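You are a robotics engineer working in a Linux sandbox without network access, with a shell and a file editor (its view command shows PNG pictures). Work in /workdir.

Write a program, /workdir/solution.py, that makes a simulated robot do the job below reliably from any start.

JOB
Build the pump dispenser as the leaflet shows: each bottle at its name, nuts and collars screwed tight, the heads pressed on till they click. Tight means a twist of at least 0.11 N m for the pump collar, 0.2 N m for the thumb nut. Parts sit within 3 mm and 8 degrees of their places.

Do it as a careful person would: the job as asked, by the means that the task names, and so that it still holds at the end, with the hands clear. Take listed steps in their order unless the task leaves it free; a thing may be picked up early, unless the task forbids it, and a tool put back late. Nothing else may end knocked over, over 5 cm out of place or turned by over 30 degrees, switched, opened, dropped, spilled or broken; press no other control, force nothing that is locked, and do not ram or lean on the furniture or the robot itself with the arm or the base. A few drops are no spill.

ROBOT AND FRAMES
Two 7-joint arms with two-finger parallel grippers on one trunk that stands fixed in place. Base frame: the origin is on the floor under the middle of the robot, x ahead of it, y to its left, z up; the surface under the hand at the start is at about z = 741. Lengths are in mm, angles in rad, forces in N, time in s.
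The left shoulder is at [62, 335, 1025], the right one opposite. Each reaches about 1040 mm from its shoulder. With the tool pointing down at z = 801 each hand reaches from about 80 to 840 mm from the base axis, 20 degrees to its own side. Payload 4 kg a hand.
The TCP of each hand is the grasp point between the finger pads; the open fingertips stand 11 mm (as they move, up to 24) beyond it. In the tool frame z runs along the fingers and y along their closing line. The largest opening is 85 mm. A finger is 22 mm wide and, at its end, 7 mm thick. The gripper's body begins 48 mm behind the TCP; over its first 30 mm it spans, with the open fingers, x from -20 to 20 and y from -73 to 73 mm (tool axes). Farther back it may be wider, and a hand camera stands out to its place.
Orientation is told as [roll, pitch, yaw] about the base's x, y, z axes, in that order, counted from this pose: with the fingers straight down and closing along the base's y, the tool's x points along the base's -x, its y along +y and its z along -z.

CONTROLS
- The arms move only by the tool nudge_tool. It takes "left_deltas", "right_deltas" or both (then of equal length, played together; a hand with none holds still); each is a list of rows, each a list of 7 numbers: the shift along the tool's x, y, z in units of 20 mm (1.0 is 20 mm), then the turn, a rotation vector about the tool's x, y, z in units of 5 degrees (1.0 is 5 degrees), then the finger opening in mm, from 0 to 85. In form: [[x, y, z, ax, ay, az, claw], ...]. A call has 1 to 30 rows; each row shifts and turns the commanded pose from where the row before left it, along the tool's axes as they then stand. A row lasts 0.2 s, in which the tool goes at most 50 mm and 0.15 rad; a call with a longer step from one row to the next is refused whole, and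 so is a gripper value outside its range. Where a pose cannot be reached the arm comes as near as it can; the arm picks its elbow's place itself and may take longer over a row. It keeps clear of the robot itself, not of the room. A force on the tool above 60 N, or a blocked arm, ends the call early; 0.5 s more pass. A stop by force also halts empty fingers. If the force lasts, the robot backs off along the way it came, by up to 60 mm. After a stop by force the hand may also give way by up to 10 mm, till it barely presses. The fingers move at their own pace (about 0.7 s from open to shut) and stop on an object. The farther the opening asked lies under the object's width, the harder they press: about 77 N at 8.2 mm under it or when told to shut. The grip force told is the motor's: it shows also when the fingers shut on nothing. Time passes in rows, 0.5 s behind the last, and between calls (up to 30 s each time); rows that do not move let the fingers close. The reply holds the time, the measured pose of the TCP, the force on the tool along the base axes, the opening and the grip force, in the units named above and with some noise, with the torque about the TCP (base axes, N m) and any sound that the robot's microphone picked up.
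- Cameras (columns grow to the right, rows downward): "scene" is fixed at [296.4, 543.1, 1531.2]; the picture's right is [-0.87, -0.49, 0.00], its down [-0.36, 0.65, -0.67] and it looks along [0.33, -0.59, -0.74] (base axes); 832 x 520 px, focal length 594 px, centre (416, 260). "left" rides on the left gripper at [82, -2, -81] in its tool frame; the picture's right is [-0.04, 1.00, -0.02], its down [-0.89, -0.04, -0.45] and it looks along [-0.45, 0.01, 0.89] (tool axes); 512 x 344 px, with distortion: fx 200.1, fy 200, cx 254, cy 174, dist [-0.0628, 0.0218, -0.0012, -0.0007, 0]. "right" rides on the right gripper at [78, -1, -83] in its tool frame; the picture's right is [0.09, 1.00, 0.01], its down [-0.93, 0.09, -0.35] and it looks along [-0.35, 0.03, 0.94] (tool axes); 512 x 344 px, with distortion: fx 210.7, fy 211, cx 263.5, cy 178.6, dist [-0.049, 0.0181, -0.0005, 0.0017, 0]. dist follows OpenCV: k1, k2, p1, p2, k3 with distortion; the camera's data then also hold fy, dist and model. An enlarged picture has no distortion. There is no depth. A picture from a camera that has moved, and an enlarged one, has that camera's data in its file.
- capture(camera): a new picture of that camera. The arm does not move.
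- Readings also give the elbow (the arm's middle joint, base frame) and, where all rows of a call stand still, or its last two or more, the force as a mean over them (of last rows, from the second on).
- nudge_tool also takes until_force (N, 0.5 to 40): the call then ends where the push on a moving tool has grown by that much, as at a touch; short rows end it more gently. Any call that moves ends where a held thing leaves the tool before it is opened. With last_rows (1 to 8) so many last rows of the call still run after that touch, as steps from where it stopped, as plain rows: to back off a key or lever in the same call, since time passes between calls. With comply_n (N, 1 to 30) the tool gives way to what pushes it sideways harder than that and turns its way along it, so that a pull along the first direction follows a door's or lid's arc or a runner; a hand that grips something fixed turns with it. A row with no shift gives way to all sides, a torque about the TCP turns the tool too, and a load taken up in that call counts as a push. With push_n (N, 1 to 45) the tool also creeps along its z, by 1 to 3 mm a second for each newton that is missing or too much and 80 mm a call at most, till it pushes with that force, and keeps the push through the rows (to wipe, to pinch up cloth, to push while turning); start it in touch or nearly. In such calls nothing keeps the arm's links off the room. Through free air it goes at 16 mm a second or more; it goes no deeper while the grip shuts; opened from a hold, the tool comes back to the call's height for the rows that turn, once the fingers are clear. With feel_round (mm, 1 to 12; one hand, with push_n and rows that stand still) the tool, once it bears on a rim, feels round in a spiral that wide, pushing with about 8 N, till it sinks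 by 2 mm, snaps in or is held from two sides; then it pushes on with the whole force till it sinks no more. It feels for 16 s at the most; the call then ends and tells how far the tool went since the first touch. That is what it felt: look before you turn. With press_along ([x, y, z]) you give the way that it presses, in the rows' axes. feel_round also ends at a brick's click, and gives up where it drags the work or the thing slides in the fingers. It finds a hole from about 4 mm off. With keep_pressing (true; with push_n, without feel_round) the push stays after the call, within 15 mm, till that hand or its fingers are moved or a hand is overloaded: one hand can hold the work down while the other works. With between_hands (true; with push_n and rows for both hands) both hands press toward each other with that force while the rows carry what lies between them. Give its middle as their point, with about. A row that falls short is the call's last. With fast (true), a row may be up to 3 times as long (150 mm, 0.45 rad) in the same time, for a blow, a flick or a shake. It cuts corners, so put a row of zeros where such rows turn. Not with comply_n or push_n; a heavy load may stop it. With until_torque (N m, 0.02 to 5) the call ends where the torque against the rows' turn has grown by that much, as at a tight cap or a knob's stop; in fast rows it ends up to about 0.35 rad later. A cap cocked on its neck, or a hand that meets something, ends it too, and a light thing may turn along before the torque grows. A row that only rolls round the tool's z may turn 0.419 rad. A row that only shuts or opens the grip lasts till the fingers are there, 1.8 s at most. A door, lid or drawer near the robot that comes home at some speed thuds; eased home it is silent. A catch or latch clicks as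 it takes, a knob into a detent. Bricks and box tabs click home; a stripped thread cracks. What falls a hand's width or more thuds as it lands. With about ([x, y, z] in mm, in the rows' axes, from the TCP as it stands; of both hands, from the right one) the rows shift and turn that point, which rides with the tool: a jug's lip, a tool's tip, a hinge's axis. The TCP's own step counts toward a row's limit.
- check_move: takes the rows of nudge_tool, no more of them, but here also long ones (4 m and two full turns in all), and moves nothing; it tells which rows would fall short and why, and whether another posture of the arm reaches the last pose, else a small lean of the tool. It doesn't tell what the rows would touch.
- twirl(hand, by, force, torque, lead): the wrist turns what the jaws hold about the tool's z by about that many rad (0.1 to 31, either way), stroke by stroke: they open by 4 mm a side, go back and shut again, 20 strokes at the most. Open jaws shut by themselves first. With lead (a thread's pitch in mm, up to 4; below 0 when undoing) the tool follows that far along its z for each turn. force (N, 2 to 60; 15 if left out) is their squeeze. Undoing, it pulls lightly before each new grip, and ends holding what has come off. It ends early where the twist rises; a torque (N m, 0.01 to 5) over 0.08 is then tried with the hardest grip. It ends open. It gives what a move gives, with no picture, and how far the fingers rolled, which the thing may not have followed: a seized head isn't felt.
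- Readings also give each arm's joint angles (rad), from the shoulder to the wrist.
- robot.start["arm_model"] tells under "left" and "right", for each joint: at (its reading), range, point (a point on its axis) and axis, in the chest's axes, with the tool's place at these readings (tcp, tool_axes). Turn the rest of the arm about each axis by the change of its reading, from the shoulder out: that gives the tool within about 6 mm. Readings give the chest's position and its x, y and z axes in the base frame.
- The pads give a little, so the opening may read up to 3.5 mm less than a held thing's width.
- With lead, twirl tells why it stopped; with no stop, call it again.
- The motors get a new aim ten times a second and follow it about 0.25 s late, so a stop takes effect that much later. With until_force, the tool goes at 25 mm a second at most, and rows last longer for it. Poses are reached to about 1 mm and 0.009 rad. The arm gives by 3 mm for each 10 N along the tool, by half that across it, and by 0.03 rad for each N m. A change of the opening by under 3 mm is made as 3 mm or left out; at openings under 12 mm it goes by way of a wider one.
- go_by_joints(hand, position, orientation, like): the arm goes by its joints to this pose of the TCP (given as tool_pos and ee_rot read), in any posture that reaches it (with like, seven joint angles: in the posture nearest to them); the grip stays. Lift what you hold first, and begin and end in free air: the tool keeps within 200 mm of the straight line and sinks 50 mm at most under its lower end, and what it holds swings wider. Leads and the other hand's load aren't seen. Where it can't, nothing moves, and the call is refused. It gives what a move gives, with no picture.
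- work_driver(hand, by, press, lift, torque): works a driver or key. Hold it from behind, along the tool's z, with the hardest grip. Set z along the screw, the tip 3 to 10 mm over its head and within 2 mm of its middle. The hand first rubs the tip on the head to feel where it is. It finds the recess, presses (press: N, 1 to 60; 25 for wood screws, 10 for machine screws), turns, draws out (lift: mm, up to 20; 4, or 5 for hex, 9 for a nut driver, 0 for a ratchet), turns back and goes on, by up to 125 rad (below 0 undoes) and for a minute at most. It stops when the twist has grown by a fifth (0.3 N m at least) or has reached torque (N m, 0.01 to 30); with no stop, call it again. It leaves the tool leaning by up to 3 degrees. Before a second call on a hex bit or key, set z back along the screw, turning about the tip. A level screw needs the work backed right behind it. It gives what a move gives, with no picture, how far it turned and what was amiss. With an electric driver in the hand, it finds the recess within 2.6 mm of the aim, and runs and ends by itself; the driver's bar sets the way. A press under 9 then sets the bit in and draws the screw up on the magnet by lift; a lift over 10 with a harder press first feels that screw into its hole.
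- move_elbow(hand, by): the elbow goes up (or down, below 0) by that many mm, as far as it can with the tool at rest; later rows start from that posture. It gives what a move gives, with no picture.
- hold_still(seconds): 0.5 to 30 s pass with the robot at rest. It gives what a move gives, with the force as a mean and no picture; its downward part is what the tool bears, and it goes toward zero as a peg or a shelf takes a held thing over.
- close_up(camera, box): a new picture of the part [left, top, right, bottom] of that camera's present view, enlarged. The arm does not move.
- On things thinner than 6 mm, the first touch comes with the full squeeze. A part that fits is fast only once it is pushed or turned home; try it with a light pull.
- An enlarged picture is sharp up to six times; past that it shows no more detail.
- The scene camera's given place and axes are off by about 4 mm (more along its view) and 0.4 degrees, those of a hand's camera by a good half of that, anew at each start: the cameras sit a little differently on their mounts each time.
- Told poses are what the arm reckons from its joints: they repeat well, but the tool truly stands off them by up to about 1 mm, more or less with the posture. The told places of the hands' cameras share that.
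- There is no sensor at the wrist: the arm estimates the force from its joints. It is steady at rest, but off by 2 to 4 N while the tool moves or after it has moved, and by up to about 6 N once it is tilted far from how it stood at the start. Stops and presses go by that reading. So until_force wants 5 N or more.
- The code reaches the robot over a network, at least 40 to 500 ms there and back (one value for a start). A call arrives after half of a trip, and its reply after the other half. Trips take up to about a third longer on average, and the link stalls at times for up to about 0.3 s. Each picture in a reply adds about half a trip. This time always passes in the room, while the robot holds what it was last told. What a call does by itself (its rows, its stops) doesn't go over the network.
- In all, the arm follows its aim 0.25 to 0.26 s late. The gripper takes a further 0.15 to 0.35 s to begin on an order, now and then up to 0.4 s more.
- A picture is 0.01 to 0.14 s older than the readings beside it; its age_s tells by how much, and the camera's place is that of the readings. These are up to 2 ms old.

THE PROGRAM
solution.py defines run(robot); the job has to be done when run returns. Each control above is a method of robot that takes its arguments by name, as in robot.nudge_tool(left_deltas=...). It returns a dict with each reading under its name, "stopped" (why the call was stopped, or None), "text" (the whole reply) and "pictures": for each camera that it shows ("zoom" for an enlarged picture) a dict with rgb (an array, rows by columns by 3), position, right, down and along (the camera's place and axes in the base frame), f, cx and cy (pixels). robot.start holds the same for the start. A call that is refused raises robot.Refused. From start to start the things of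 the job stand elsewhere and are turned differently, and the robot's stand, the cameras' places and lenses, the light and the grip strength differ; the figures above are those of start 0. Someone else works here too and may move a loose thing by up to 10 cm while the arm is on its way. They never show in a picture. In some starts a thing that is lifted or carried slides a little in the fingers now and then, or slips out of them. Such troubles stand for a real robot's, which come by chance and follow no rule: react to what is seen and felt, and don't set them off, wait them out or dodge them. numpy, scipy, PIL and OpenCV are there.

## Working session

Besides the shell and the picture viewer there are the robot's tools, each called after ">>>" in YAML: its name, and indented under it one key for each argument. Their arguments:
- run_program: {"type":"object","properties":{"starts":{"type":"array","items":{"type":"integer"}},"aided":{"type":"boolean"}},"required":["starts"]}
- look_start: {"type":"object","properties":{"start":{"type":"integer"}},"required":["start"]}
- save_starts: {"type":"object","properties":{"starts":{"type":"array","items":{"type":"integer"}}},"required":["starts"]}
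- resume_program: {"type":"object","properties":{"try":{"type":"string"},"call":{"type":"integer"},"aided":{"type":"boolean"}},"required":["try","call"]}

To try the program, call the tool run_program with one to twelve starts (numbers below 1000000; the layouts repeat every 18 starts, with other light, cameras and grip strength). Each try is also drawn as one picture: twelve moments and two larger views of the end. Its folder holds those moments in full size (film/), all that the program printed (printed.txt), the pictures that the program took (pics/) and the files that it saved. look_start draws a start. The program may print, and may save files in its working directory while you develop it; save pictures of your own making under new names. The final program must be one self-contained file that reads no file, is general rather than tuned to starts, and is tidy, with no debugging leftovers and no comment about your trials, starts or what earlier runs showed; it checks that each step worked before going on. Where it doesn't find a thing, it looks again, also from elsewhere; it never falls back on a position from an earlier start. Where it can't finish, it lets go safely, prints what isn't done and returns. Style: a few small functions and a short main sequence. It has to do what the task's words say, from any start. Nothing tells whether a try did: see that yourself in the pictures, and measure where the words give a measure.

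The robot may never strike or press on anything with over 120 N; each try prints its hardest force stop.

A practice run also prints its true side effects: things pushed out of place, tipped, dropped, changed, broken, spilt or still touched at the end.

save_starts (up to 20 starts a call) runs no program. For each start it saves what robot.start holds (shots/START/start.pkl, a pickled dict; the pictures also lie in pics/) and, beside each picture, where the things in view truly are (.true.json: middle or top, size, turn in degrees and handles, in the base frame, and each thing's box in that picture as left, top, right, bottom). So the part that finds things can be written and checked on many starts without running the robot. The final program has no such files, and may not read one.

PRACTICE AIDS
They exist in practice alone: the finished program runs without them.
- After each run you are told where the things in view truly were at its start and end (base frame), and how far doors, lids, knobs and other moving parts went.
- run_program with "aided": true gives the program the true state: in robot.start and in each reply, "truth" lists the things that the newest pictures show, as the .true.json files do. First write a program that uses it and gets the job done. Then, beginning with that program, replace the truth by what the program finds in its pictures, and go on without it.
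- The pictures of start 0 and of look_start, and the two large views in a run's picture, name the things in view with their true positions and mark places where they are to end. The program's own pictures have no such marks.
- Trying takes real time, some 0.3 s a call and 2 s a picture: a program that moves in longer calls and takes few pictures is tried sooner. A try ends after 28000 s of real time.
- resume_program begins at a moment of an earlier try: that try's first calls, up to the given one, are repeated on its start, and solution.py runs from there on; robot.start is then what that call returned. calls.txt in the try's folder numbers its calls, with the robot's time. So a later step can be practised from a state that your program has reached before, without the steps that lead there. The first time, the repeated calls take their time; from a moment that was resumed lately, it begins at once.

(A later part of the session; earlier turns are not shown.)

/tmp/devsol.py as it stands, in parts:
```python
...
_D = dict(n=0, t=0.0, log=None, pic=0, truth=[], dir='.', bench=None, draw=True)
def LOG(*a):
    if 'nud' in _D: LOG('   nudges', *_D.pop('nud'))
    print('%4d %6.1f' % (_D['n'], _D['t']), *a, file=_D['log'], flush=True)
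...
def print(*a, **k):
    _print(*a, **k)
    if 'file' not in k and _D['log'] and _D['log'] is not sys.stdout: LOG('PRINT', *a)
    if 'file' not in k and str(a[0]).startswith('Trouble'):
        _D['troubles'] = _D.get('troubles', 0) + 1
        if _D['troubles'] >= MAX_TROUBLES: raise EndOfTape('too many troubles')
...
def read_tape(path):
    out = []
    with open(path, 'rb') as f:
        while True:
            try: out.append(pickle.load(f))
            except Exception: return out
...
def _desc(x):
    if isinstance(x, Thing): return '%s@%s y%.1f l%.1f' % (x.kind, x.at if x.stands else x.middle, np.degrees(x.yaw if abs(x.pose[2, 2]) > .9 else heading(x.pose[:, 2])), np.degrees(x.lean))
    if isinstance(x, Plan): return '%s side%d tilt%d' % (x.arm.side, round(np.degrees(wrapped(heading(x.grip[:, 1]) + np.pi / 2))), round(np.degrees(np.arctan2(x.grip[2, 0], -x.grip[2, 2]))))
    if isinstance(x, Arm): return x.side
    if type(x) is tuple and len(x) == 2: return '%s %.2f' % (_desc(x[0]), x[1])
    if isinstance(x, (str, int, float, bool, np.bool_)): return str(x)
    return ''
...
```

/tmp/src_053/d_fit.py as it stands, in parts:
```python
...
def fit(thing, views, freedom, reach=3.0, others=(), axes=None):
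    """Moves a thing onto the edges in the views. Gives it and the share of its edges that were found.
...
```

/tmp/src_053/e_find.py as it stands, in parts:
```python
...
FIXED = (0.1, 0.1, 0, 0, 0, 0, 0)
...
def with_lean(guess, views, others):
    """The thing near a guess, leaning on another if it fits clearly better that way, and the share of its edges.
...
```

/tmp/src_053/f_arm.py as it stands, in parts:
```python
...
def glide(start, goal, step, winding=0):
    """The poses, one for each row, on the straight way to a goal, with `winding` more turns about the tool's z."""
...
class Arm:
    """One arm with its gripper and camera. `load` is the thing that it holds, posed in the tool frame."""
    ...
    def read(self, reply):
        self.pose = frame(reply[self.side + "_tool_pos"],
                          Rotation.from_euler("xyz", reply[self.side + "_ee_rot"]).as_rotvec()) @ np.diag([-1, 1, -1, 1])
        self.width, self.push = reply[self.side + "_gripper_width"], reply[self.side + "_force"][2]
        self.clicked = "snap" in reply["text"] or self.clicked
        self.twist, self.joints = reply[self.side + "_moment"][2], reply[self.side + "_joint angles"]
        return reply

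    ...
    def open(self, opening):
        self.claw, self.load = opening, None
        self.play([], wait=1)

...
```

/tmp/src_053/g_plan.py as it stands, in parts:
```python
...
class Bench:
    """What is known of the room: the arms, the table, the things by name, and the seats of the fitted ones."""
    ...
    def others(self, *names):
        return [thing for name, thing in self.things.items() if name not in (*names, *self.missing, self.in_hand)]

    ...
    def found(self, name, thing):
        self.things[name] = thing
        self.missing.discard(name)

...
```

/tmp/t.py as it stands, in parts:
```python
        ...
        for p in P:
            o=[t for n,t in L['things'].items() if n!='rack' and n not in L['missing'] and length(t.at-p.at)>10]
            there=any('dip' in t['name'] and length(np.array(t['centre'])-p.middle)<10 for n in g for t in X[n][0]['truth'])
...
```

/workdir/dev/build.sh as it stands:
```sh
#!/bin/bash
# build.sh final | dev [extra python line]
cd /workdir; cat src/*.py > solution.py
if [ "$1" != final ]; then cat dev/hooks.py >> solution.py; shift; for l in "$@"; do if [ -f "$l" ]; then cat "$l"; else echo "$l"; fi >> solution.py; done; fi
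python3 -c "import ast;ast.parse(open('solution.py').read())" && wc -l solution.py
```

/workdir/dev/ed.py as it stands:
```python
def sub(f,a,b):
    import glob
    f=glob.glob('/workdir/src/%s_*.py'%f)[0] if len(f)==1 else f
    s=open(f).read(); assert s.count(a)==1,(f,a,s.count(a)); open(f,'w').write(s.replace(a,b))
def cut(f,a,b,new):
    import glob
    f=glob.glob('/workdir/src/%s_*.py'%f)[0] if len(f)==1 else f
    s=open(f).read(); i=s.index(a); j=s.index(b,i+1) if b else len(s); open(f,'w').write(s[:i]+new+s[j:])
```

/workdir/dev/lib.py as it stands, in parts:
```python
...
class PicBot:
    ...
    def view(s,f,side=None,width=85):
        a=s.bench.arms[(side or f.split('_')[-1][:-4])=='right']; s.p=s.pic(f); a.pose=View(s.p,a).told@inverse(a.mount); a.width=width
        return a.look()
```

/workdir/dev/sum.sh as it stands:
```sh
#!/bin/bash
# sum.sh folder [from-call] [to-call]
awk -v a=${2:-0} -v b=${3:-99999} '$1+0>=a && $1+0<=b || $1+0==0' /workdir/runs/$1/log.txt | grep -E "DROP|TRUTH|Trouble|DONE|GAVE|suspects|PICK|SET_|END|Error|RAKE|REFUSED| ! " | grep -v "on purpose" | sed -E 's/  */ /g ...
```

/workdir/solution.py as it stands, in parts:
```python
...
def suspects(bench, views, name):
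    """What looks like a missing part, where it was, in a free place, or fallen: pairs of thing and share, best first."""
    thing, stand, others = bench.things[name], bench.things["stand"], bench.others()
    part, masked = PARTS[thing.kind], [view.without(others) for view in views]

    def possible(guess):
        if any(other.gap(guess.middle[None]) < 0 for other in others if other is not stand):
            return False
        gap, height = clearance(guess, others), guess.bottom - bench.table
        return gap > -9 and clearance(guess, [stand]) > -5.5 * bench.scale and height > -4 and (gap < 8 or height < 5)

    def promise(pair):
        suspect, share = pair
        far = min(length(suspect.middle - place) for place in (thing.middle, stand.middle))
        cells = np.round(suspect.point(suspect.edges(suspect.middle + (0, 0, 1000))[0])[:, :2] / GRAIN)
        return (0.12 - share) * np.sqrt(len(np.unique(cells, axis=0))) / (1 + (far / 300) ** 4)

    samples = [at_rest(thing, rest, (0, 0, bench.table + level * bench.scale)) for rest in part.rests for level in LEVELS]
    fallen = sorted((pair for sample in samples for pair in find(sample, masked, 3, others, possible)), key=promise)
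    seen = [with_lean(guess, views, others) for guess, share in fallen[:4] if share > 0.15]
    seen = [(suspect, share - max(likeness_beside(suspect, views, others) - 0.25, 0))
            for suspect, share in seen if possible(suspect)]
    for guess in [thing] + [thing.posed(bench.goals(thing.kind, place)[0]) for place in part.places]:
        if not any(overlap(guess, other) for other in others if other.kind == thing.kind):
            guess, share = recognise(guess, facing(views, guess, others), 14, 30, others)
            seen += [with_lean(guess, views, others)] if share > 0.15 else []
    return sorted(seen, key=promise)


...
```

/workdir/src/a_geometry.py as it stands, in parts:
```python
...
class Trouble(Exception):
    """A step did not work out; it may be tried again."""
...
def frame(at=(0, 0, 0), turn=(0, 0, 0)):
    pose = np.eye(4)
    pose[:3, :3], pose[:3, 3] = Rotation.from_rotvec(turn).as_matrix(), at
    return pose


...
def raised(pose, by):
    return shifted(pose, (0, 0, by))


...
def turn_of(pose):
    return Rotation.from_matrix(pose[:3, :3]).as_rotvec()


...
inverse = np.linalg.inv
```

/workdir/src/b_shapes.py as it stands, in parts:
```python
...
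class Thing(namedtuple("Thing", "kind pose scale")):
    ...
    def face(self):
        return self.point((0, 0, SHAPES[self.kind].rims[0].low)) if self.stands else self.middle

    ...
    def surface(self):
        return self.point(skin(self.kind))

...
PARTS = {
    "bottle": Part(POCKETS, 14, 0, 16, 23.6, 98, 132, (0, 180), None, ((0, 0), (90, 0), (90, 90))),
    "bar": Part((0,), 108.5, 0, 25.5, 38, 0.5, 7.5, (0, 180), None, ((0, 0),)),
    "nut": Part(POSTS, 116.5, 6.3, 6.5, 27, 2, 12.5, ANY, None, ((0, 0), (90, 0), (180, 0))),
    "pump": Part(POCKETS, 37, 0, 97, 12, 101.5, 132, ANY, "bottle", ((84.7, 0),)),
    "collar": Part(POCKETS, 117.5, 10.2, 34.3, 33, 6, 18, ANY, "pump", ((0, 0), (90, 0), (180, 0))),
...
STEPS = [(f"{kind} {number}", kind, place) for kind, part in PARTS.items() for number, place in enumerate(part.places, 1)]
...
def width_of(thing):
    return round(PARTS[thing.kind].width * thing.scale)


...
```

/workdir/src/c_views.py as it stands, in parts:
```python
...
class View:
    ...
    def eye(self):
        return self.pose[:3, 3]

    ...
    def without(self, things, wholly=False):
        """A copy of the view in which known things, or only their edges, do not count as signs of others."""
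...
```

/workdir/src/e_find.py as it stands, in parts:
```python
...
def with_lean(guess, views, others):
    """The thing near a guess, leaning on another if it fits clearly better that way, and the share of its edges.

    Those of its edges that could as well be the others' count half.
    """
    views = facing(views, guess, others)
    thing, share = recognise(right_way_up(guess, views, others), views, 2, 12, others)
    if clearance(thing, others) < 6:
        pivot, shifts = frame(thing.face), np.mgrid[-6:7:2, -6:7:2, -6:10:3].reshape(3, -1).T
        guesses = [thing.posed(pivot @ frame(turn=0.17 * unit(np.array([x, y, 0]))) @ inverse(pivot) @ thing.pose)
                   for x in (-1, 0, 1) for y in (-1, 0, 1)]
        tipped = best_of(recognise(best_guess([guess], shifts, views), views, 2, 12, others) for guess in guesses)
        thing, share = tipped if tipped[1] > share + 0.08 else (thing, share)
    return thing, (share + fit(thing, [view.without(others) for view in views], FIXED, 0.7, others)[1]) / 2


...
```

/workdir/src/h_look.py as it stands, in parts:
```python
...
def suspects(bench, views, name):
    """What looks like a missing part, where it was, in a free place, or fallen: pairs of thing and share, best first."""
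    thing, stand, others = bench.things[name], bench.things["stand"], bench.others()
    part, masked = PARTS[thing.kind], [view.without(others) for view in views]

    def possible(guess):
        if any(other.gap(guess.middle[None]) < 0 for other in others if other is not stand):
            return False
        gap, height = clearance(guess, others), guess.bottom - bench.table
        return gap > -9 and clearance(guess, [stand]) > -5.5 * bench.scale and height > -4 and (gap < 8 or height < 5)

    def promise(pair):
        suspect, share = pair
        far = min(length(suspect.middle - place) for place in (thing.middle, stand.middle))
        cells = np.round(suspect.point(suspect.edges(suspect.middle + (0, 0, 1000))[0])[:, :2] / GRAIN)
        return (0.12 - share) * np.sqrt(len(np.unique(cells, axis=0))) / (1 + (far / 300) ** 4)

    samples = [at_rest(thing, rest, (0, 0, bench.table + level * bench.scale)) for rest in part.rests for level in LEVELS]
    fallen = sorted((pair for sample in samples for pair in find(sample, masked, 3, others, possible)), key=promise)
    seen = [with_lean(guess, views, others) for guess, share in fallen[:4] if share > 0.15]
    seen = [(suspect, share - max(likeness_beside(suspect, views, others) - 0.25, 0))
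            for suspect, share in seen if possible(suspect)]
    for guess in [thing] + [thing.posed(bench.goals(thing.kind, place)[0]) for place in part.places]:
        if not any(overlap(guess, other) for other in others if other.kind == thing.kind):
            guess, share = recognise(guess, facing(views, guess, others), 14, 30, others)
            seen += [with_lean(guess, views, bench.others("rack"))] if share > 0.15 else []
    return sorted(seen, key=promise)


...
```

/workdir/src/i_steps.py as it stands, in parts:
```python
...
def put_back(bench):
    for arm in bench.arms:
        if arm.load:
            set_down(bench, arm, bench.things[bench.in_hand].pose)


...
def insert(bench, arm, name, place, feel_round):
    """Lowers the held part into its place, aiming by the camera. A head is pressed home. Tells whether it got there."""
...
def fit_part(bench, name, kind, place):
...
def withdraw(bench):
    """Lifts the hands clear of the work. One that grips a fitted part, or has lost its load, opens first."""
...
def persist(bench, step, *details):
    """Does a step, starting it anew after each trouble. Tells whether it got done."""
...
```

```bash
cd /workdir; cat > /tmp/e.py <<'EOF'
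exec(open('dev/ed.py').read())
sub('h','''with_lean(guess, views, bench.others("rack"))]''','''with_lean(guess, views, others)]''')
sub('e','''    return thing, (share + fit(thing, [view.without(others) for view in views], FIXED, 0.7, others)[1]) / 2
''','''    rivals = [other for other in others if other.kind != "rack" or thing.face[2] < other.surface[:, 2].max()]
    return thing, (share + fit(thing, [view.without(rivals) for view in views], FIXED, 0.7, others)[1]) / 2
''')
EOF
python3 /tmp/e.py; sed -i "s/if n!='rack' and n not in L\['missing'\] and length(t.at-p.at)>10/if n=='rack' or n not in L['missing'] and length(t.at-p.at)>10/" /tmp/t.py; export OMP_NUM_THREADS=1 OPENBLAS_NUM_THREADS=1; time (echo 053_start1015 052_start1000 052_start1001 053_start1022 | xargs -P2 -n2 timeout 570 python3 /tmp/t.py); for s in 1013 1018 1023 1022; do echo == $s; dev/sum.sh 053_start$s | grep -v "PICK_UP" | head -20; done; grep -E "INSERT collar.*True" -B7 -A9 runs/053_start1012/log.txt | cut -c1-150
```

```text
053_start1015 336 gone  0.17 0.17 (21) | THERE 0.67 0.67 (1) | THERE 0.74 0.74 (0)
052_start1001 628 THERE 0.58 0.66 (1) | THERE 0.71 0.71 (0) | THERE 0.69 0.69 (1)
053_start1015 399 gone  0.23 0.20 (3) | THERE 0.73 0.70 (1) | THERE 0.73 0.72 (0)
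052_start1001 788 gone  0.18 0.17 (17) | THERE 0.64 0.63 (0) | THERE 0.67 0.66 (1)
053_start1015 463 gone  0.22 0.22 (4) | THERE 0.72 0.71 (1) | THERE 0.69 0.69 (0)
052_start1001 869 gone  0.19 0.19 (3) | THERE 0.62 0.61 (2) | THERE 0.68 0.68 (1)
053_start1015 529 gone  0.18 0.19 (4) | THERE 0.73 0.73 (1) | THERE 0.76 0.76 (0)
052_start1001 948 gone  0.18 0.19 (5) | gone  0.17 0.26 (4) | gone  0.19 0.18 (6)
053_start1015 342 gone  0.18 0.14 (9) | THERE 0.74 0.75 (1) | THERE 0.74 0.74 (0)
053_start1022 788 gone  0.11 0.13 (27) | gone  0.11 0.10 (8) | gone  0.13 0.25 (25)
053_start1015 405 gone  0.23 0.24 (3) | THERE 0.74 0.72 (0) | THERE 0.72 0.72 (0)
053_start1015 469 gone  0.14 0.17 (9) | THERE 0.74 0.73 (1) | THERE 0.76 0.75 (0)
053_start1015 535 gone  0.21 0.14 (6) | THERE 0.72 0.72 (1) | THERE 0.74 0.73 (0)
052_start1000 972 gone  0.17 0.16 (3) | THERE 0.46 0.53 (2) | THERE 0.48 0.48 (0)
052_start1000 1028 gone  0.17 0.16 (13) | THERE 0.47 0.58 (2) | THERE 0.49 0.49 (0)
052_start1000 1084 gone  0.12 0.19 (25) | THERE 0.59 0.59 (0) | THERE 0.55 0.54 (0)
052_start1000 1140 gone  0.15 0.12 (10) | THERE 0.51 0.51 (0) | THERE 0.45 0.57 (2)
== 1013
0 ! UNFOLD left [0.08, 0.552, -0.565, 1.246, 0.288, 1.421, 2.522]
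21 ! UNFOLD right [-0.576, 0.185, -0.187, 1.707, 0.035, 1.255, 0.382]
85 suspects 23s head@[278 238 740] y-62 l89 0.23 | head@[272 310 743] y-50 l104 0.24 
89 suspects 33s head@[262 198 739] y-66 l90 0.29 | head@[265 169 743] y78 l84 0.24 
89 suspects 81s head@[ 620 -432 731] y54 l0.0 0.56 | head@[ 620 -432 731] y54 l0.0 0.56 
96 suspects 40s head@[ 620 -432 731] y52 l0.0 0.68 | head@[ 620 -432 731] y52 l0.0 0.68 
516 TRUTH pump collar [467, -343, 743] yaw -78 tilt 0
516 PRINT Trouble: the collar 3 is not where it was
562 suspects 7s collar@[ 466 -343. 731] y0.0 l0.0 0.85 | collar@[ 466 -343. 731] y0.0 l0.0 0.85 
631 ! nudge_tool None ['heard: snap']
664 ! nudge_tool None ['heard: snap']
697 ! nudge_tool stopped in row 2 (right hand): it sank and bears again, or is held from two sides; the commanded pose is now the measured one ['heard
714 END real 3378
== 1018
0 ! UNFOLD left [-0.07, 0.295, -0.682, 1.429, 0.185, 1.482, 2.534]
21 ! UNFOLD right [-0.778, 0.202, -0.431, 1.707, 0.084, 1.251, 0.323]
108 ! nudge_tool stopped in row 10 (left hand): the held thing left the tool; the commanded pose is now the measured one ['heard: thud']
108 PRINT Trouble: the bottle is no longer held
112 TRUTH body wash bottle [789, 114, 758] yaw 98 tilt 90
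154 suspects 37s bottle@[788 114 755] y-82 l89 0.70 | bottle@[785 137 755] y97 l89 0.61 
164 SET_DOWN right
223 TRUTH thumb nut [564, 231, 743] yaw -107 tilt 0
223 PRINT Trouble: the nut 1 is not where it was
269 suspects 10s nut@[563 231 734] y0.0 l0.0 0.58 | nut@[563 231 734] y0.0 l0.0 0.57 
653 ! nudge_tool None ['heard: snap']
694 ! nudge_tool None ['heard: snap']
735 ! nudge_tool None ['heard: snap']
756 END real 3908
== 1023
0 ! UNFOLD left [0.363, 0.642, -0.368, 0.923, 0.216, 1.609, 2.487]
21 ! UNFOLD right [-0.895, 0.222, -0.583, 1.7, 0.126, 1.262, 0.283]
205 PRINT Trouble: the nut is no longer held
210 TRUTH thumb nut [422, -216, 746] yaw -152 tilt 0
252 suspects 7s nut@[ 422. -216 739] y0.0 l0.0 0.78 | nut@[ 422. -216 739] y0.0 l0.0 0.78 
477 TRUTH thumb nut [596, -193, 854] yaw -174 tilt 0
556 ! nudge_tool None ['heard: snap']
596 ! nudge_tool None ['heard: snap']
636 ! nudge_tool None ['heard: snap']
683 END real 3386
== 1022
0 ! UNFOLD left [0.391, 0.651, -0.34, 0.874, 0.206, 1.642, 2.492]
21 ! UNFOLD right [0.122, 0.188, 0.654, 1.735, -0.12, 1.258, 0.562]
52 SET_DOWN right
67 SET_DOWN right
140 ! nudge_tool stopped in row 2 (left hand): it sank and bears again, or is held from two sides; the commanded pose is now the measured one []
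187 SET_DOWN left
194 PRINT Trouble: the bottle 3 does not go into its place
239 suspects 37s bottle@[716 245. 730] y-105 l0.0 0.69 | bottle@[716 245. 730] y74 l0.0 0.69 
593 ! nudge_tool None ["right hand out of reach, approached as far as the arm can: row 1 (row 1: the arm can't take that pose from thi"]
683 ! nudge_tool None ['heard: snap']
719 ! nudge_tool None ['heard: snap']
748 ! nudge_tool stopped in row 1 (right hand): the held thing left the tool; the commanded pose is now the measured one []
748 PRINT Trouble: the head is no longer held
794 suspects 23s head@[ 713 -334 730] y-71 l0.0 0.60 | head@[ 713 -334 730] y-71 l0.0 0.60 
815 ! nudge_tool None ['heard: snap']
836 END real 3242
real	1m3.983s
user	1m34.028s
sys	0m0.674s
```

```bash
cd /workdir; for s in 1012 1013 1016 1018; do echo == $s; grep -E "INSERT .* collar.*True" -B8 -A9 runs/053_start$s/log.txt | grep -v "see bar\|STEADY\|SCREW" | cut -c1-150; done; awk '$1>=585 && $1<=600' runs/053_start1022/log.txt | cut -c1-200
```

```text
== 1012
 400 1143.8 INSERT right collar 2 0 False
 402 1149.0    hand collar shift [-0.7  0.1  0.4] turn [ 0.  -0.3  0. ] share 0.82
 402 1149.0    hand collar shift [-1.7  0.1  1.2] turn [0.  0.9 0. ] share 0.86
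 402 1149.0       true in tool [-0.2  0.3  9.3] yaw -116 tilt 0
 404 1149.0    see pump@[672.5 -33.8 784.8] y-61.4 l0.0 moved [0.5 0.3 0. ] 0.0 share 0.78
 407 1156.6    feel True off [ 0.9  0.4 10.6] push 3.4
 412 1162.8    nudges [+4 z917.0 F5] [+4 z916.6 F9] [-3 z910.8 F0]
 412 1162.8 INSERT right collar 2 0 True
 414 1165.5    hand collar shift [-0.4  0.2  0.5] turn [-0.   0.1 -0. ] share 0.86
 414 1165.5    hand collar shift [-0.3  0.3  0.6] turn [ 0.1 -0.6  0. ] share 0.73
 414 1165.5       true in tool [-0.2  0.7  9.2] yaw -116 tilt 0
 416 1165.5    see pump@[673.8 -32.3 784.8] y-61.4 l0.0 moved [1.7 1.9 0. ] 0.0 share 0.61
 419 1173.0    feel True off [ 0.   0.1 11.3] push 1.5
 422 1178.2    nudges [+4 z919.0 F5] [+4 z918.8 F8]
 422 1178.2    round ['the right tool went since the first touch: [-1.6, -1.6, -7.7]']
 422 1178.2    ! nudge_tool stopped in row 2 (right hand): it sank and bears again, or is held from two sides; the commanded pose is now the measured 
== 1013
 404 1181.7 INSERT left collar 1 -60 False
 406 1185.8    hand collar shift [-0.5 -0.8  0.5] turn [ 0.  -0.2 -0. ] share 0.90
 406 1185.8    hand collar shift [-0.9 -0.7  1.1] turn [ 0.  -0.4  0. ] share 0.90
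 406 1185.8       true in tool [-0.3  0.   9.3] yaw -82 tilt 0
 408 1185.8    see pump@[649.4 -28.  768.9] y-54.6 l0.0 moved [0.8 0.3 0. ] 0.0 share 0.65
 412 1193.6    feel True off [ 0.7  0.1 12.6] push 1.2
 417 1199.1    nudges [+4 z898.4 F5] [+4 z896.3 F9] [-3 z896.0 F4]
 417 1199.1 INSERT left collar 1 -60 True
 419 1200.9    hand collar shift [-0.5 -0.1  0.1] turn [-0.  -0.3 -0. ] share 0.92
 419 1200.9    hand collar shift [-0.3 -0.1  0.1] turn [-0.  -1.5 -0. ] share 0.90
 419 1200.9       true in tool [-0.9 -0.   8.7] yaw -81 tilt 1
 421 1200.9    see pump@[649.8 -28.1 768.9] y-54.6 l0.0 moved [1.3 0.2 0. ] 0.0 share 0.78
 423 1206.5    feel True off [ 0.3 -0.5 10.3] push 2.4
 426 1225.5    nudges [+4 z896.3 F7] [+4 z896.0 F12]
 426 1225.5    round ['the left tool went since the first touch: [-0.8, 1.5, -4.2]']
== 1016
 432 1422.9 INSERT right collar 3 60 False
 434 1428.2    hand collar shift [-0.6 -0.6 -0. ] turn [ 0.  -0.1 -0. ] share 0.79
 434 1428.2    hand collar shift [-1.1 -0.6  0.4] turn [-0.   0.6 -0. ] share 0.89
 434 1428.2       true in tool [-0.2  0.5  9.8] yaw -85 tilt 0
 436 1428.2    see pump@[649.8 -92.6 776.5] y-131.6 l0.0 moved [ 3.  -0.5  0. ] 0.0 share 0.69
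 438 1436.6    feel True off [ 0.   0.6 10.9] push 0.2
 443 1444.3    nudges [+4 z900.4 F4] [+4 z899.5 F9] [-3 z899.1 F5]
 443 1444.3 INSERT right collar 3 60 True
 445 1446.6    hand collar shift [-0.3 -0.1  0. ] turn [-0. -0. -0.] share 0.87
 445 1446.6    hand collar shift [-0.3 -0.1  0.2] turn [-0.  -0.1 -0. ] share 0.87
 445 1446.6       true in tool [-0.2 -0.  10. ] yaw -84 tilt 1
 447 1446.6    see pump@[648.9 -96.6 776.5] y-131.2 l0.0 moved [2.9 1.8 0. ] 0.0 share 0.73
 449 1454.9    feel True off [-0.2  0.6  9.5] push 0.1
 455 1464.9    nudges [+4 z899.2 F4] [+4 z895.3 F6] [+4 z895.4 F11] [-3 z895.4 F7]
== 1018
 522 1574.1 INSERT right collar 2 0 False
 524 1578.5    hand collar shift [-0.6 -0.3  0.6] turn [-0.   0.3 -0. ] share 0.91
 524 1578.5    hand collar shift [-1.1 -0.3  1.2] turn [0.  0.8 0. ] share 0.91
 524 1578.5       true in tool [1.  0.1 8.6] yaw -100 tilt 0
 526 1578.5    see pump@[687.6 -33.7 769.5] y46.4 l0.0 moved [2.2 1.2 0. ] 0.0 share 0.81
 529 1586.7    feel True off [-0.2 -0.6  8.9] push -0.1
 534 1593.0    nudges [+4 z889.7 F4] [+4 z889.6 F8] [-3 z884.9 F0]
 534 1593.0 INSERT right collar 2 0 True
 536 1595.8    hand collar shift [-0.3 -0.1  0.3] turn [-0.   0.2 -0. ] share 0.86
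 536 1595.8    hand collar shift [-0.5 -0.1  0.6] turn [-0.   0.4 -0. ] share 0.84
 536 1595.8       true in tool [0.9 0.  8.9] yaw -100 tilt 0
 538 1595.8    see pump@[684.9 -34.6 769.5] y46.3 l0.0 moved [0.7 2.  0. ] 0.0 share 0.68
 542 1605.0    feel False off [ 0.5 -0.6  3.5] push 4.2
 548 1622.7    feel True off [-0.5 -0.3 31.6] push 3.4
 586 1570.8    twirl 0.08 rolled 0.733 z 873.8 he twist at the wrist rose to the torque asked for 
 587 1571.8 TIGHTEN right 0.35
 588 1573.2    shut 30.8 at [648.  -99.6 874.4] roll -0.0
 593 1579.3    nudges 0.03 0.08 0.55 1.06
 593 1579.3    ! nudge_tool None ["right hand out of reach, approached as far as the arm can: row 1 (row 1: the arm can't take that pose from thi"]
 593 1579.3   -> True
```

```bash
cd /workdir; cat > /tmp/t.py <<'EOF'
import sys; sys.path.insert(0,'dev'); from tape import read_tape
t=read_tape('runs/053_start1022/tape.pkl')
for i in (591,592,593,594):
    n,k,r=t[i]; print(i,n,[[round(x,2) for x in row] for row in k.get('right_deltas',[])][:2]); print('   ',[l for l in r['text'].split('\n') if l.startswith('right') or 'reach' in l])
EOF
python3 /tmp/t.py
```

```text
591 nudge_tool [[0.0, -0.0, 0.0, -0.0, 0.0, 0.6, 0.0], [0.0, 0.0, 0.0, 0.0, 0.0, 0.0, 0.0]]
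    ['right_tool_pos: [648.1, -99.5, 874.4]', 'right_ee_rot: [-0.002, -0.003, -2.871]', 'right_force: [-2.1, -4.4, 0.0]', 'right_moment: [-0.02, -0.33, 0.55]', 'right_gripper_width: 30.8', 'right_grip_force: 56.9', 'right_joint angles: [0.349, 0.92, -0.051, 0.965, 0.042, 1.26, -0.122]', 'right_elbow: [375.9, -221.1, 1280.0]', "right joints allow a turn about the tool's z of: [3.316, -3.491]"]
592 nudge_tool [[-0.0, 0.0, 0.0, 0.0, 0.0, 0.3, 0.0], [0.0, 0.0, 0.0, 0.0, 0.0, 0.0, 0.0]]
    ['right_tool_pos: [648.1, -99.6, 874.4]', 'right_ee_rot: [0.0, -0.003, -2.881]', 'right_force: [-2.4, -4.1, 0.1]', 'right_moment: [0.04, -0.3, 1.06]', 'right_gripper_width: 30.8', 'right_grip_force: 56.6', 'right_joint angles: [0.351, 0.92, -0.049, 0.965, 0.04, 1.26, -0.133]', 'right_elbow: [375.9, -219.9, 1280.0]', "right joints allow a turn about the tool's z of: [3.316, -3.665]"]
593 nudge_tool [[0.0, 0.0, 0.0, 0.0, 0.0, 0.0, 45.6]]
    ['right_tool_pos: [648.1, -99.4, 874.8]', 'right_ee_rot: [-0.002, 0.002, -2.871]', 'right_force: [-1.1, 1.6, -0.3]', 'right_mean force: [-0.97, 0.13, -0.47]', 'right_moment: [-0.37, -0.21, -0.14]', 'right_gripper_width: 45.6', 'right_grip_force: 0.1', 'right_joint angles: [0.349, 0.916, -0.051, 0.97, 0.04, 1.255, -0.124]', 'right_elbow: [375.0, -221.1, 1280.9]', "right hand out of reach, approached as far as the arm can: row 1 (row 1: the arm can't take that pose from this posture; short by 0.0 mm and 0.052 rad)", "right joints allow a turn about the tool's z of: [3.316, -3.491]"]
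594 nudge_tool [[0.0, -0.0, -0.44, -0.0, -0.0, 0.0, 45.6], [0.0, -0.0, -0.44, -0.0, -0.0, 0.0, 45.6]]
    ['right_tool_pos: [648.2, -98.6, 910.1]', 'right_ee_rot: [-0.002, 0.002, -2.871]', 'right_force: [-0.4, -0.3, 1.4]', 'right_moment: [-0.03, -0.08, -0.26]', 'right_gripper_width: 45.6', 'right_grip_force: 0.1', 'right_joint angles: [0.351, 0.888, -0.051, 0.913, 0.038, 1.34, -0.122]', 'right_elbow: [367.8, -222.8, 1290.1]', "right joints allow a turn about the tool's z of: [3.316, -3.491]"]
```

```bash
cd /workdir; cat > dev/x_drop3.py <<'EOF'
# dev only: whole job, about half of the parts fall once: while lifted, on the way, or just over the seat
MAX_TROUBLES = 999
_plan = {}
def _drop(s, poses, n, label):
    load = s.load; steps = [inverse(a) @ b for a, b in zip([s.pose] + poses, poses)] + [np.eye(4)] * 4
    rows = [np.r_[t[:3, 3] / 20, np.degrees(turn_of(t)) / 5, 0 if i < n else width_of(load) + 8].tolist() for i, t in enumerate(steps)][:n + 3]
    s.read(s.robot.nudge_tool(**{s.side + '_deltas': rows})); LOG('DROP %s %d/%d' % (label, n, len(poses)), _desc(s.held))
    s.load, s.claw = None, width_of(load) + 8; _play(s, [], 2)
    _play(s, [raised(s.pose, 12), raised(s.pose, 25), raised(s.pose, 35)]); s.claw = 0; _play(s, [], 1); s.load = load
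    raise Trouble('dropped on purpose')
_insert = insert
def insert(bench, arm, name, place, feel_round):
    if name in _plan: _D['drop'] = (arm, _plan.pop(name))
    return _insert(bench, arm, name, place, feel_round)
_lift = lift
def lift(bench, arm, height):
    if _plan.get(bench.in_hand) == 'lift':
        del _plan[bench.in_hand]; poses = glide(arm.pose, raised(arm.pose, height), 10)
        _drop(arm, poses, int(_rng.uniform(.4, 1) * len(poses)), 'lift')
    return _lift(bench, arm, height)
_play = Arm.play
def _play2(s, poses, wait=0, **k):
    if _D.get('drop') == (s, 'carry'):
        del _D['drop']; _drop(s, poses, min(max(0, int(_rng.uniform(.1, 1) * len(poses)) - 2), 25), 'carry')
    if _D.get('drop') == (s, 'seat') and 'until_force' in k and s.load:
        del _D['drop']; _drop(s, [s.pose @ frame((_rng.uniform(-4, 4), 0, 0), (0, _rng.uniform(-.03, .03), 0))] * 3, 3, 'seat')
    return _play(s, poses, wait, **k)
Arm.play = _play2
def _run(robot):
    global _rng
    _rng = np.random.default_rng(int(robot.start['left_tool_pos'][0] * 10))
    for name, kind, place in STEPS:
        if _rng.random() < dict(bottle=.25, bar=1, nut=.4, pump=.7, collar=.4, head=.4)[kind]:
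            _plan[name] = str(_rng.choice(['seat', 'carry', 'lift'], p=dict(bar=(.5, .5, 0), pump=(.35, .35, .3)).get(kind, (1, 0, 0))))
    bench = Bench(robot); persist(bench, take_stock); persist(bench, draw_stand_near)
    for name, kind, place in STEPS:
        base = PARTS[kind].base
        if base and name.replace(kind, base) not in bench.seats or kind == 'nut' and 'bar 1' not in bench.seats: continue
        unseen = 0
        for attempt in range(6):
            try:
                if attempt: withdraw(bench)
                fit_part(bench, name, kind, place); LOG('DONE', name); break
            except (Trouble, ValueError, robot.Refused) as e:
                LOG('Trouble', e)
                unseen += 'not to be seen' in str(e)
            if attempt == 5 or unseen == 2:
                LOG('GAVE UP', name); withdraw(bench); put_back(bench)
                for n in list(bench.missing): bench.found(n, bench.things[n])
                if kind in ('bar', 'bottle'): return
                break
    persist(bench, park)
EOF
cp -r src /tmp/src_054; dev/build.sh dev dev/x_drop3.py
```

```text
2005 solution.py
```

>>> run_program:
  starts: [1020,1019,1022,1015,1000,1001]
  aided: true

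```text
start 1020: the program ran to its end; ended at 3105 s after 1017 calls; force stops 0; side effects: none; picture: runs/054_start1020/film.png
truly, at the start (base frame, mm): dispenser stand middle [712.0, 81.0, 795.0], turned -101.0 degrees; shampoo refill bottle middle [595.0, 439.0, 790.0], turned -135.0 degrees; dip tube pump middle [852.0, -134.0, 804.0], turned -19.0 degrees; conditioner refill bottle middle [692.0, 411.0, 790.0], turned -96.0 degrees; dip tube pump middle [848.0, -181.0, 804.0], turned 128.0 degrees; body wash refill bottle middle [724.0, 267.0, 790.0], turned -43.0 degrees; dip tube pump middle [843.0, -228.0, 804.0], turned -163.0 degrees; locking bar middle [503.0, 249.0, 743.0], turned 59.0 degrees; pump collar middle [742.0, -224.0, 742.0], turned -96.0 degrees; pump head middle [731.0, -164.0, 739.0], turned 127.0 degrees; pump collar middle [568.0, -77.0, 742.0], turned -87.0 degrees; pump head middle [621.0, 240.0, 739.0], turned -80.0 degrees; pump collar middle [676.0, -203.0, 742.0], turned -88.0 degrees; pump head middle [453.0, -165.0, 739.0], turned -106.0 degrees; thumb nut middle [613.0, 299.0, 738.0], turned -63.0 degrees; thumb nut middle [468.0, -95.0, 738.0], turned -64.0 degrees
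truly, at the end (base frame, mm): dispenser stand middle [702.0, 53.0, 795.0], turned -118.0 degrees; shampoo refill bottle middle [730.0, 105.0, 804.0], turned -118.0 degrees; dip tube pump middle [730.0, 104.0, 828.0], turned 9.0 degrees; conditioner refill bottle middle [702.0, 52.0, 804.0], turned -118.0 degrees; dip tube pump middle [702.0, 51.0, 828.0], turned 155.0 degrees; body wash refill bottle middle [674.0, 0.0, 804.0], turned -118.0 degrees; dip tube pump middle [673.0, 0.0, 828.0], turned -143.0 degrees; locking bar middle [701.0, 53.0, 842.0], turned 62.0 degrees; pump collar middle [674.0, 0.0, 858.0], turned 151.0 degrees; pump head middle [663.0, 6.0, 889.0], turned -119.0 degrees; pump collar middle [730.0, 105.0, 858.0], turned 146.0 degrees; pump head middle [719.0, 109.0, 889.0], turned -115.0 degrees; pump collar middle [702.0, 52.0, 858.0], turned 159.0 degrees; pump head middle [692.0, 57.0, 889.0], turned -117.0 degrees; thumb nut middle [755.0, 154.0, 853.0], turned -59.0 degrees; thumb nut middle [648.0, -48.0, 853.0], turned 99.0 degrees

start 1019: the program ran to its end; ended at 1060 s after 367 calls; force stops 0; side effects: none; picture: runs/054_start1019/film.png
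truly, at the start (base frame, mm): dispenser stand middle [700.0, 56.0, 804.0], turned -88.0 degrees; shampoo refill bottle middle [725.0, 357.0, 799.0], turned 120.0 degrees; dip tube pump middle [774.0, -195.0, 815.0], turned -27.0 degrees; conditioner refill bottle middle [634.0, 257.0, 799.0], turned 122.0 degrees; dip tube pump middle [776.0, -245.0, 815.0], turned 101.0 degrees; body wash refill bottle middle [730.0, 456.0, 799.0], turned -68.0 degrees; dip tube pump middle [779.0, -296.0, 815.0], turned 116.0 degrees; locking bar middle [480.0, 104.0, 751.0], turned -76.0 degrees; pump collar middle [654.0, -136.0, 747.0], turned -82.0 degrees; pump head middle [499.0, -141.0, 744.0], turned -46.0 degrees; pump collar middle [693.0, -216.0, 747.0], turned -58.0 degrees; pump head middle [655.0, 352.0, 744.0], turned -109.0 degrees; pump collar middle [685.0, -331.0, 747.0], turned -101.0 degrees; pump head middle [591.0, -156.0, 744.0], turned -76.0 degrees; thumb nut middle [571.0, 295.0, 743.0], turned -101.0 degrees; thumb nut middle [479.0, -245.0, 743.0], turned -103.0 degrees
truly, at the end (base frame, mm): dispenser stand middle [677.0, 48.0, 804.0], turned -100.0 degrees; shampoo refill bottle middle [687.0, 110.0, 814.0], turned 80.0 degrees; dip tube pump middle [774.0, -195.0, 815.0], turned -27.0 degrees; conditioner refill bottle middle [677.0, 48.0, 814.0], turned 80.0 degrees; dip tube pump middle [776.0, -245.0, 815.0], turned 101.0 degrees; body wash refill bottle middle [666.0, -15.0, 814.0], turned -100.0 degrees; dip tube pump middle [779.0, -296.0, 815.0], turned 116.0 degrees; locking bar middle [676.0, 49.0, 856.0], turned -100.0 degrees; pump collar middle [654.0, -136.0, 747.0], turned -82.0 degrees; pump head middle [499.0, -141.0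, 744.0], turned -46.0 degrees; pump collar middle [693.0, -216.0, 747.0], turned -58.0 degrees; pump head middle [655.0, 352.0, 744.0], turned -109.0 degrees; pump collar middle [685.0, -331.0, 747.0], turned -101.0 degrees; pump head middle [591.0, -156.0, 744.0], turned -76.0 degrees; thumb nut middle [571.0, 295.0, 743.0], turned -101.0 degrees; thumb nut middle [479.0, -245.0, 743.0], turned -103.0 degrees

start 1022: the program ran to its end; ended at 3594 s after 1095 calls; force stops 0; side effects: none; picture: runs/054_start1022/film.png
truly, at the start (base frame, mm): dispenser stand middle [738.0, -151.0, 793.0], turned -102.0 degrees; shampoo refill bottle middle [788.0, 33.0, 788.0], turned -79.0 degrees; dip tube pump middle [780.0, -434.0, 802.0], turned -149.0 degrees; conditioner refill bottle middle [834.0, 139.0, 788.0], turned -91.0 degrees; dip tube pump middle [749.0, -467.0, 802.0], turned -121.0 degrees; body wash refill bottle middle [709.0, 240.0, 788.0], turned -112.0 degrees; dip tube pump middle [718.0, -499.0, 802.0], turned -35.0 degrees; locking bar middle [557.0, 123.0, 748.0], turned -96.0 degrees; pump collar middle [696.0, 170.0, 742.0], turned -123.0 degrees; pump head middle [609.0, -162.0, 740.0], turned -101.0 degrees; pump collar middle [630.0, -373.0, 742.0], turned -95.0 degrees; pump head middle [598.0, -215.0, 740.0], turned -100.0 degrees; pump collar middle [665.0, -463.0, 742.0], turned -84.0 degrees; pump head middle [683.0, -341.0, 740.0], turned -81.0 degrees; thumb nut middle [703.0, 90.0, 739.0], turned -112.0 degrees; thumb nut middle [613.0, -466.0, 739.0], turned -101.0 degrees
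truly, at the end (base frame, mm): dispenser stand middle [652.0, -103.0, 793.0], turned -79.0 degrees; shampoo refill bottle middle [640.0, -48.0, 802.0], turned -79.0 degrees; dip tube pump middle [640.0, -48.0, 825.0], turned -129.0 degrees; conditioner refill bottle middle [652.0, -103.0, 802.0], turned -80.0 degrees; dip tube pump middle [575.0, -138.0, 745.0], turned -84.0 degrees; body wash refill bottle middle [663.0, -158.0, 802.0], turned -79.0 degrees; dip tube pump middle [663.0, -158.0, 825.0], turned -1.0 degrees; locking bar middle [652.0, -103.0, 839.0], turned -79.0 degrees; pump collar middle [696.0, 170.0, 742.0], turned -123.0 degrees; pump head middle [598.0, -215.0, 740.0], turned -100.0 degrees; pump collar middle [663.0, -158.0, 853.0], turned 70.0 degrees; pump head middle [651.0, -160.0, 884.0], turned -79.0 degrees; thumb nut middle [630.0, 4.0, 849.0], turned -41.0 degrees; thumb nut middle [673.0, -210.0, 849.0], turned 27.0 degrees; pump rack middle [749.0, -467.0, 784.0], turned -134.0 degrees

start 1015: the program ran to its end; ended at 779 s after 350 calls; force stops 0; side effects: none; picture: runs/054_start1015/film.png
truly, at the start (base frame, mm): dispenser stand middle [698.0, -95.0, 797.0], turned -98.0 degrees; shampoo refill bottle middle [735.0, 98.0, 793.0], turned -101.0 degrees; dip tube pump middle [776.0, -328.0, 807.0], turned 115.0 degrees; conditioner refill bottle middle [809.0, 151.0, 793.0], turned 105.0 degrees; dip tube pump middle [761.0, -372.0, 807.0], turned 65.0 degrees; body wash refill bottle middle [688.0, 220.0, 793.0], turned 64.0 degrees; dip tube pump middle [746.0, -415.0, 807.0], turned -109.0 degrees; locking bar middle [546.0, 137.0, 748.0], turned 65.0 degrees; pump collar middle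 [605.0, -195.0, 745.0], turned -105.0 degrees; pump head middle [515.0, -237.0, 743.0], turned -99.0 degrees; pump collar middle [744.0, 155.0, 745.0], turned -102.0 degrees; pump head middle [648.0, -321.0, 743.0], turned 122.0 degrees; pump collar middle [567.0, -415.0, 745.0], turned -105.0 degrees; pump head middle [661.0, -414.0, 743.0], turned 78.0 degrees; thumb nut middle [648.0, 123.0, 742.0], turned -116.0 degrees; thumb nut middle [547.0, -353.0, 742.0], turned -121.0 degrees
truly, at the end (base frame, mm): dispenser stand middle [662.0, -75.0, 797.0], turned -86.0 degrees; shampoo refill bottle middle [658.0, -17.0, 806.0], turned 93.0 degrees; conditioner refill bottle middle [662.0, -75.0, 806.0], turned 94.0 degrees; body wash refill bottle middle [665.0, -132.0, 806.0], turned 93.0 degrees; locking bar middle [662.0, -76.0, 844.0], turned 93.0 degrees; pump collar middle [605.0, -195.0, 745.0], turned -105.0 degrees; pump head middle [515.0, -237.0, 743.0], turned -99.0 degrees; pump collar middle [744.0, 155.0, 745.0], turned -102.0 degrees; pump collar middle [567.0, -415.0, 745.0], turned -105.0 degrees; pump head middle [661.0, -414.0, 743.0], turned 78.0 degrees; thumb nut middle [648.0, 123.0, 742.0], turned -116.0 degrees; thumb nut middle [547.0, -353.0, 742.0], turned -121.0 degrees; bar rest middle [568.0, 123.0, 742.0], turned -98.0 degrees

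start 1000: the program ran to its end; ended at 528 s after 226 calls; force stops 0; side effects: none; picture: runs/054_start1000/film.png
truly, at the start (base frame, mm): dispenser stand middle [721.0, -41.0, 797.0], turned -93.0 degrees; shampoo refill bottle middle [737.0, 167.0, 793.0], turned -72.0 degrees; dip tube pump middle [747.0, -260.0, 806.0], turned 174.0 degrees; conditioner refill bottle middle [649.0, 376.0, 793.0], turned -118.0 degrees; dip tube pump middle [745.0, -305.0, 806.0], turned -70.0 degrees; body wash refill bottle middle [803.0, 266.0, 793.0], turned -52.0 degrees; dip tube pump middle [743.0, -350.0, 806.0], turned 136.0 degrees; locking bar middle [459.0, 182.0, 747.0], turned 105.0 degrees; pump collar middle [670.0, -198.0, 746.0], turned -101.0 degrees; pump head middle [550.0, -77.0, 744.0], turned -110.0 degrees; pump collar middle [640.0, -257.0, 746.0], turned -101.0 degrees; pump head middle [552.0, -270.0, 744.0], turned -69.0 degrees; pump collar middle [682.0, -362.0, 746.0], turned -108.0 degrees; pump head middle [629.0, 181.0, 744.0], turned 79.0 degrees; thumb nut middle [627.0, -208.0, 743.0], turned -62.0 degrees; thumb nut middle [590.0, 290.0, 743.0], turned -103.0 degrees
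truly, at the end (base frame, mm): dispenser stand middle [682.0, -33.0, 797.0], turned -87.0 degrees; shampoo refill bottle middle [680.0, 23.0, 806.0], turned -87.0 degrees; dip tube pump middle [747.0, -260.0, 806.0], turned 174.0 degrees; conditioner refill bottle middle [682.0, -33.0, 806.0], turned -87.0 degrees; body wash refill bottle middle [685.0, -90.0, 806.0], turned -87.0 degrees; dip tube pump middle [743.0, -350.0, 806.0], turned 136.0 degrees; locking bar middle [682.0, -33.0, 843.0], turned 93.0 degrees; pump collar middle [670.0, -198.0, 746.0], turned -101.0 degrees; pump head middle [550.0, -77.0, 744.0], turned -110.0 degrees; pump collar middle [640.0, -257.0, 746.0], turned -101.0 degrees; pump head middle [552.0, -270.0, 744.0], turned -69.0 degrees; pump collar middle [682.0, -362.0, 746.0], turned -108.0 degrees; pump head middle [629.0, 181.0, 744.0], turned 79.0 degrees; thumb nut middle [627.0, -208.0, 743.0], turned -62.0 degrees; thumb nut middle [590.0, 290.0, 743.0], turned -103.0 degrees; bar rest middle [481.0, 187.0, 742.0], turned -109.0 degrees

start 1001: the program ran to its end; ended at 4186 s after 1413 calls; force stops 0; side effects: none; picture: runs/054_start1001/film.png
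truly, at the start (base frame, mm): dispenser stand middle [700.0, 56.0, 804.0], turned -88.0 degrees; shampoo refill bottle middle [725.0, 357.0, 799.0], turned 120.0 degrees; dip tube pump middle [774.0, -195.0, 815.0], turned -27.0 degrees; conditioner refill bottle middle [634.0, 257.0, 799.0], turned 122.0 degrees; dip tube pump middle [776.0, -245.0, 815.0], turned 101.0 degrees; body wash refill bottle middle [730.0, 456.0, 799.0], turned -68.0 degrees; dip tube pump middle [779.0, -296.0, 815.0], turned 116.0 degrees; locking bar middle [480.0, 104.0, 751.0], turned -76.0 degrees; pump collar middle [654.0, -136.0, 747.0], turned -82.0 degrees; pump head middle [499.0, -141.0, 744.0], turned -46.0 degrees; pump collar middle [693.0, -216.0, 747.0], turned -58.0 degrees; pump head middle [655.0, 352.0, 744.0], turned -109.0 degrees; pump collar middle [685.0, -331.0, 747.0], turned -101.0 degrees; pump head middle [591.0, -156.0, 744.0], turned -76.0 degrees; thumb nut middle [571.0, 295.0, 743.0], turned -101.0 degrees; thumb nut middle [479.0, -245.0, 743.0], turned -103.0 degrees
truly, at the end (base frame, mm): dispenser stand middle [688.0, 48.0, 804.0], turned -104.0 degrees; shampoo refill bottle middle [704.0, 110.0, 814.0], turned 76.0 degrees; dip tube pump middle [704.0, 111.0, 840.0], turned -129.0 degrees; conditioner refill bottle middle [688.0, 47.0, 814.0], turned 76.0 degrees; dip tube pump middle [688.0, 47.0, 840.0], turned 94.0 degrees; body wash refill bottle middle [673.0, -14.0, 814.0], turned -104.0 degrees; dip tube pump middle [673.0, -15.0, 840.0], turned 149.0 degrees; locking bar middle [689.0, 48.0, 856.0], turned -104.0 degrees; pump collar middle [704.0, 110.0, 872.0], turned -171.0 degrees; pump head middle [676.0, 50.0, 906.0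], turned -106.0 degrees; pump collar middle [688.0, 47.0, 872.0], turned -79.0 degrees; pump head middle [691.0, 114.0, 906.0], turned -106.0 degrees; pump collar middle [673.0, -14.0, 872.0], turned -76.0 degrees; pump head middle [660.0, -12.0, 906.0], turned -105.0 degrees; thumb nut middle [718.0, 167.0, 867.0], turned -26.0 degrees; thumb nut middle [658.0, -71.0, 867.0], turned 21.0 degrees
```

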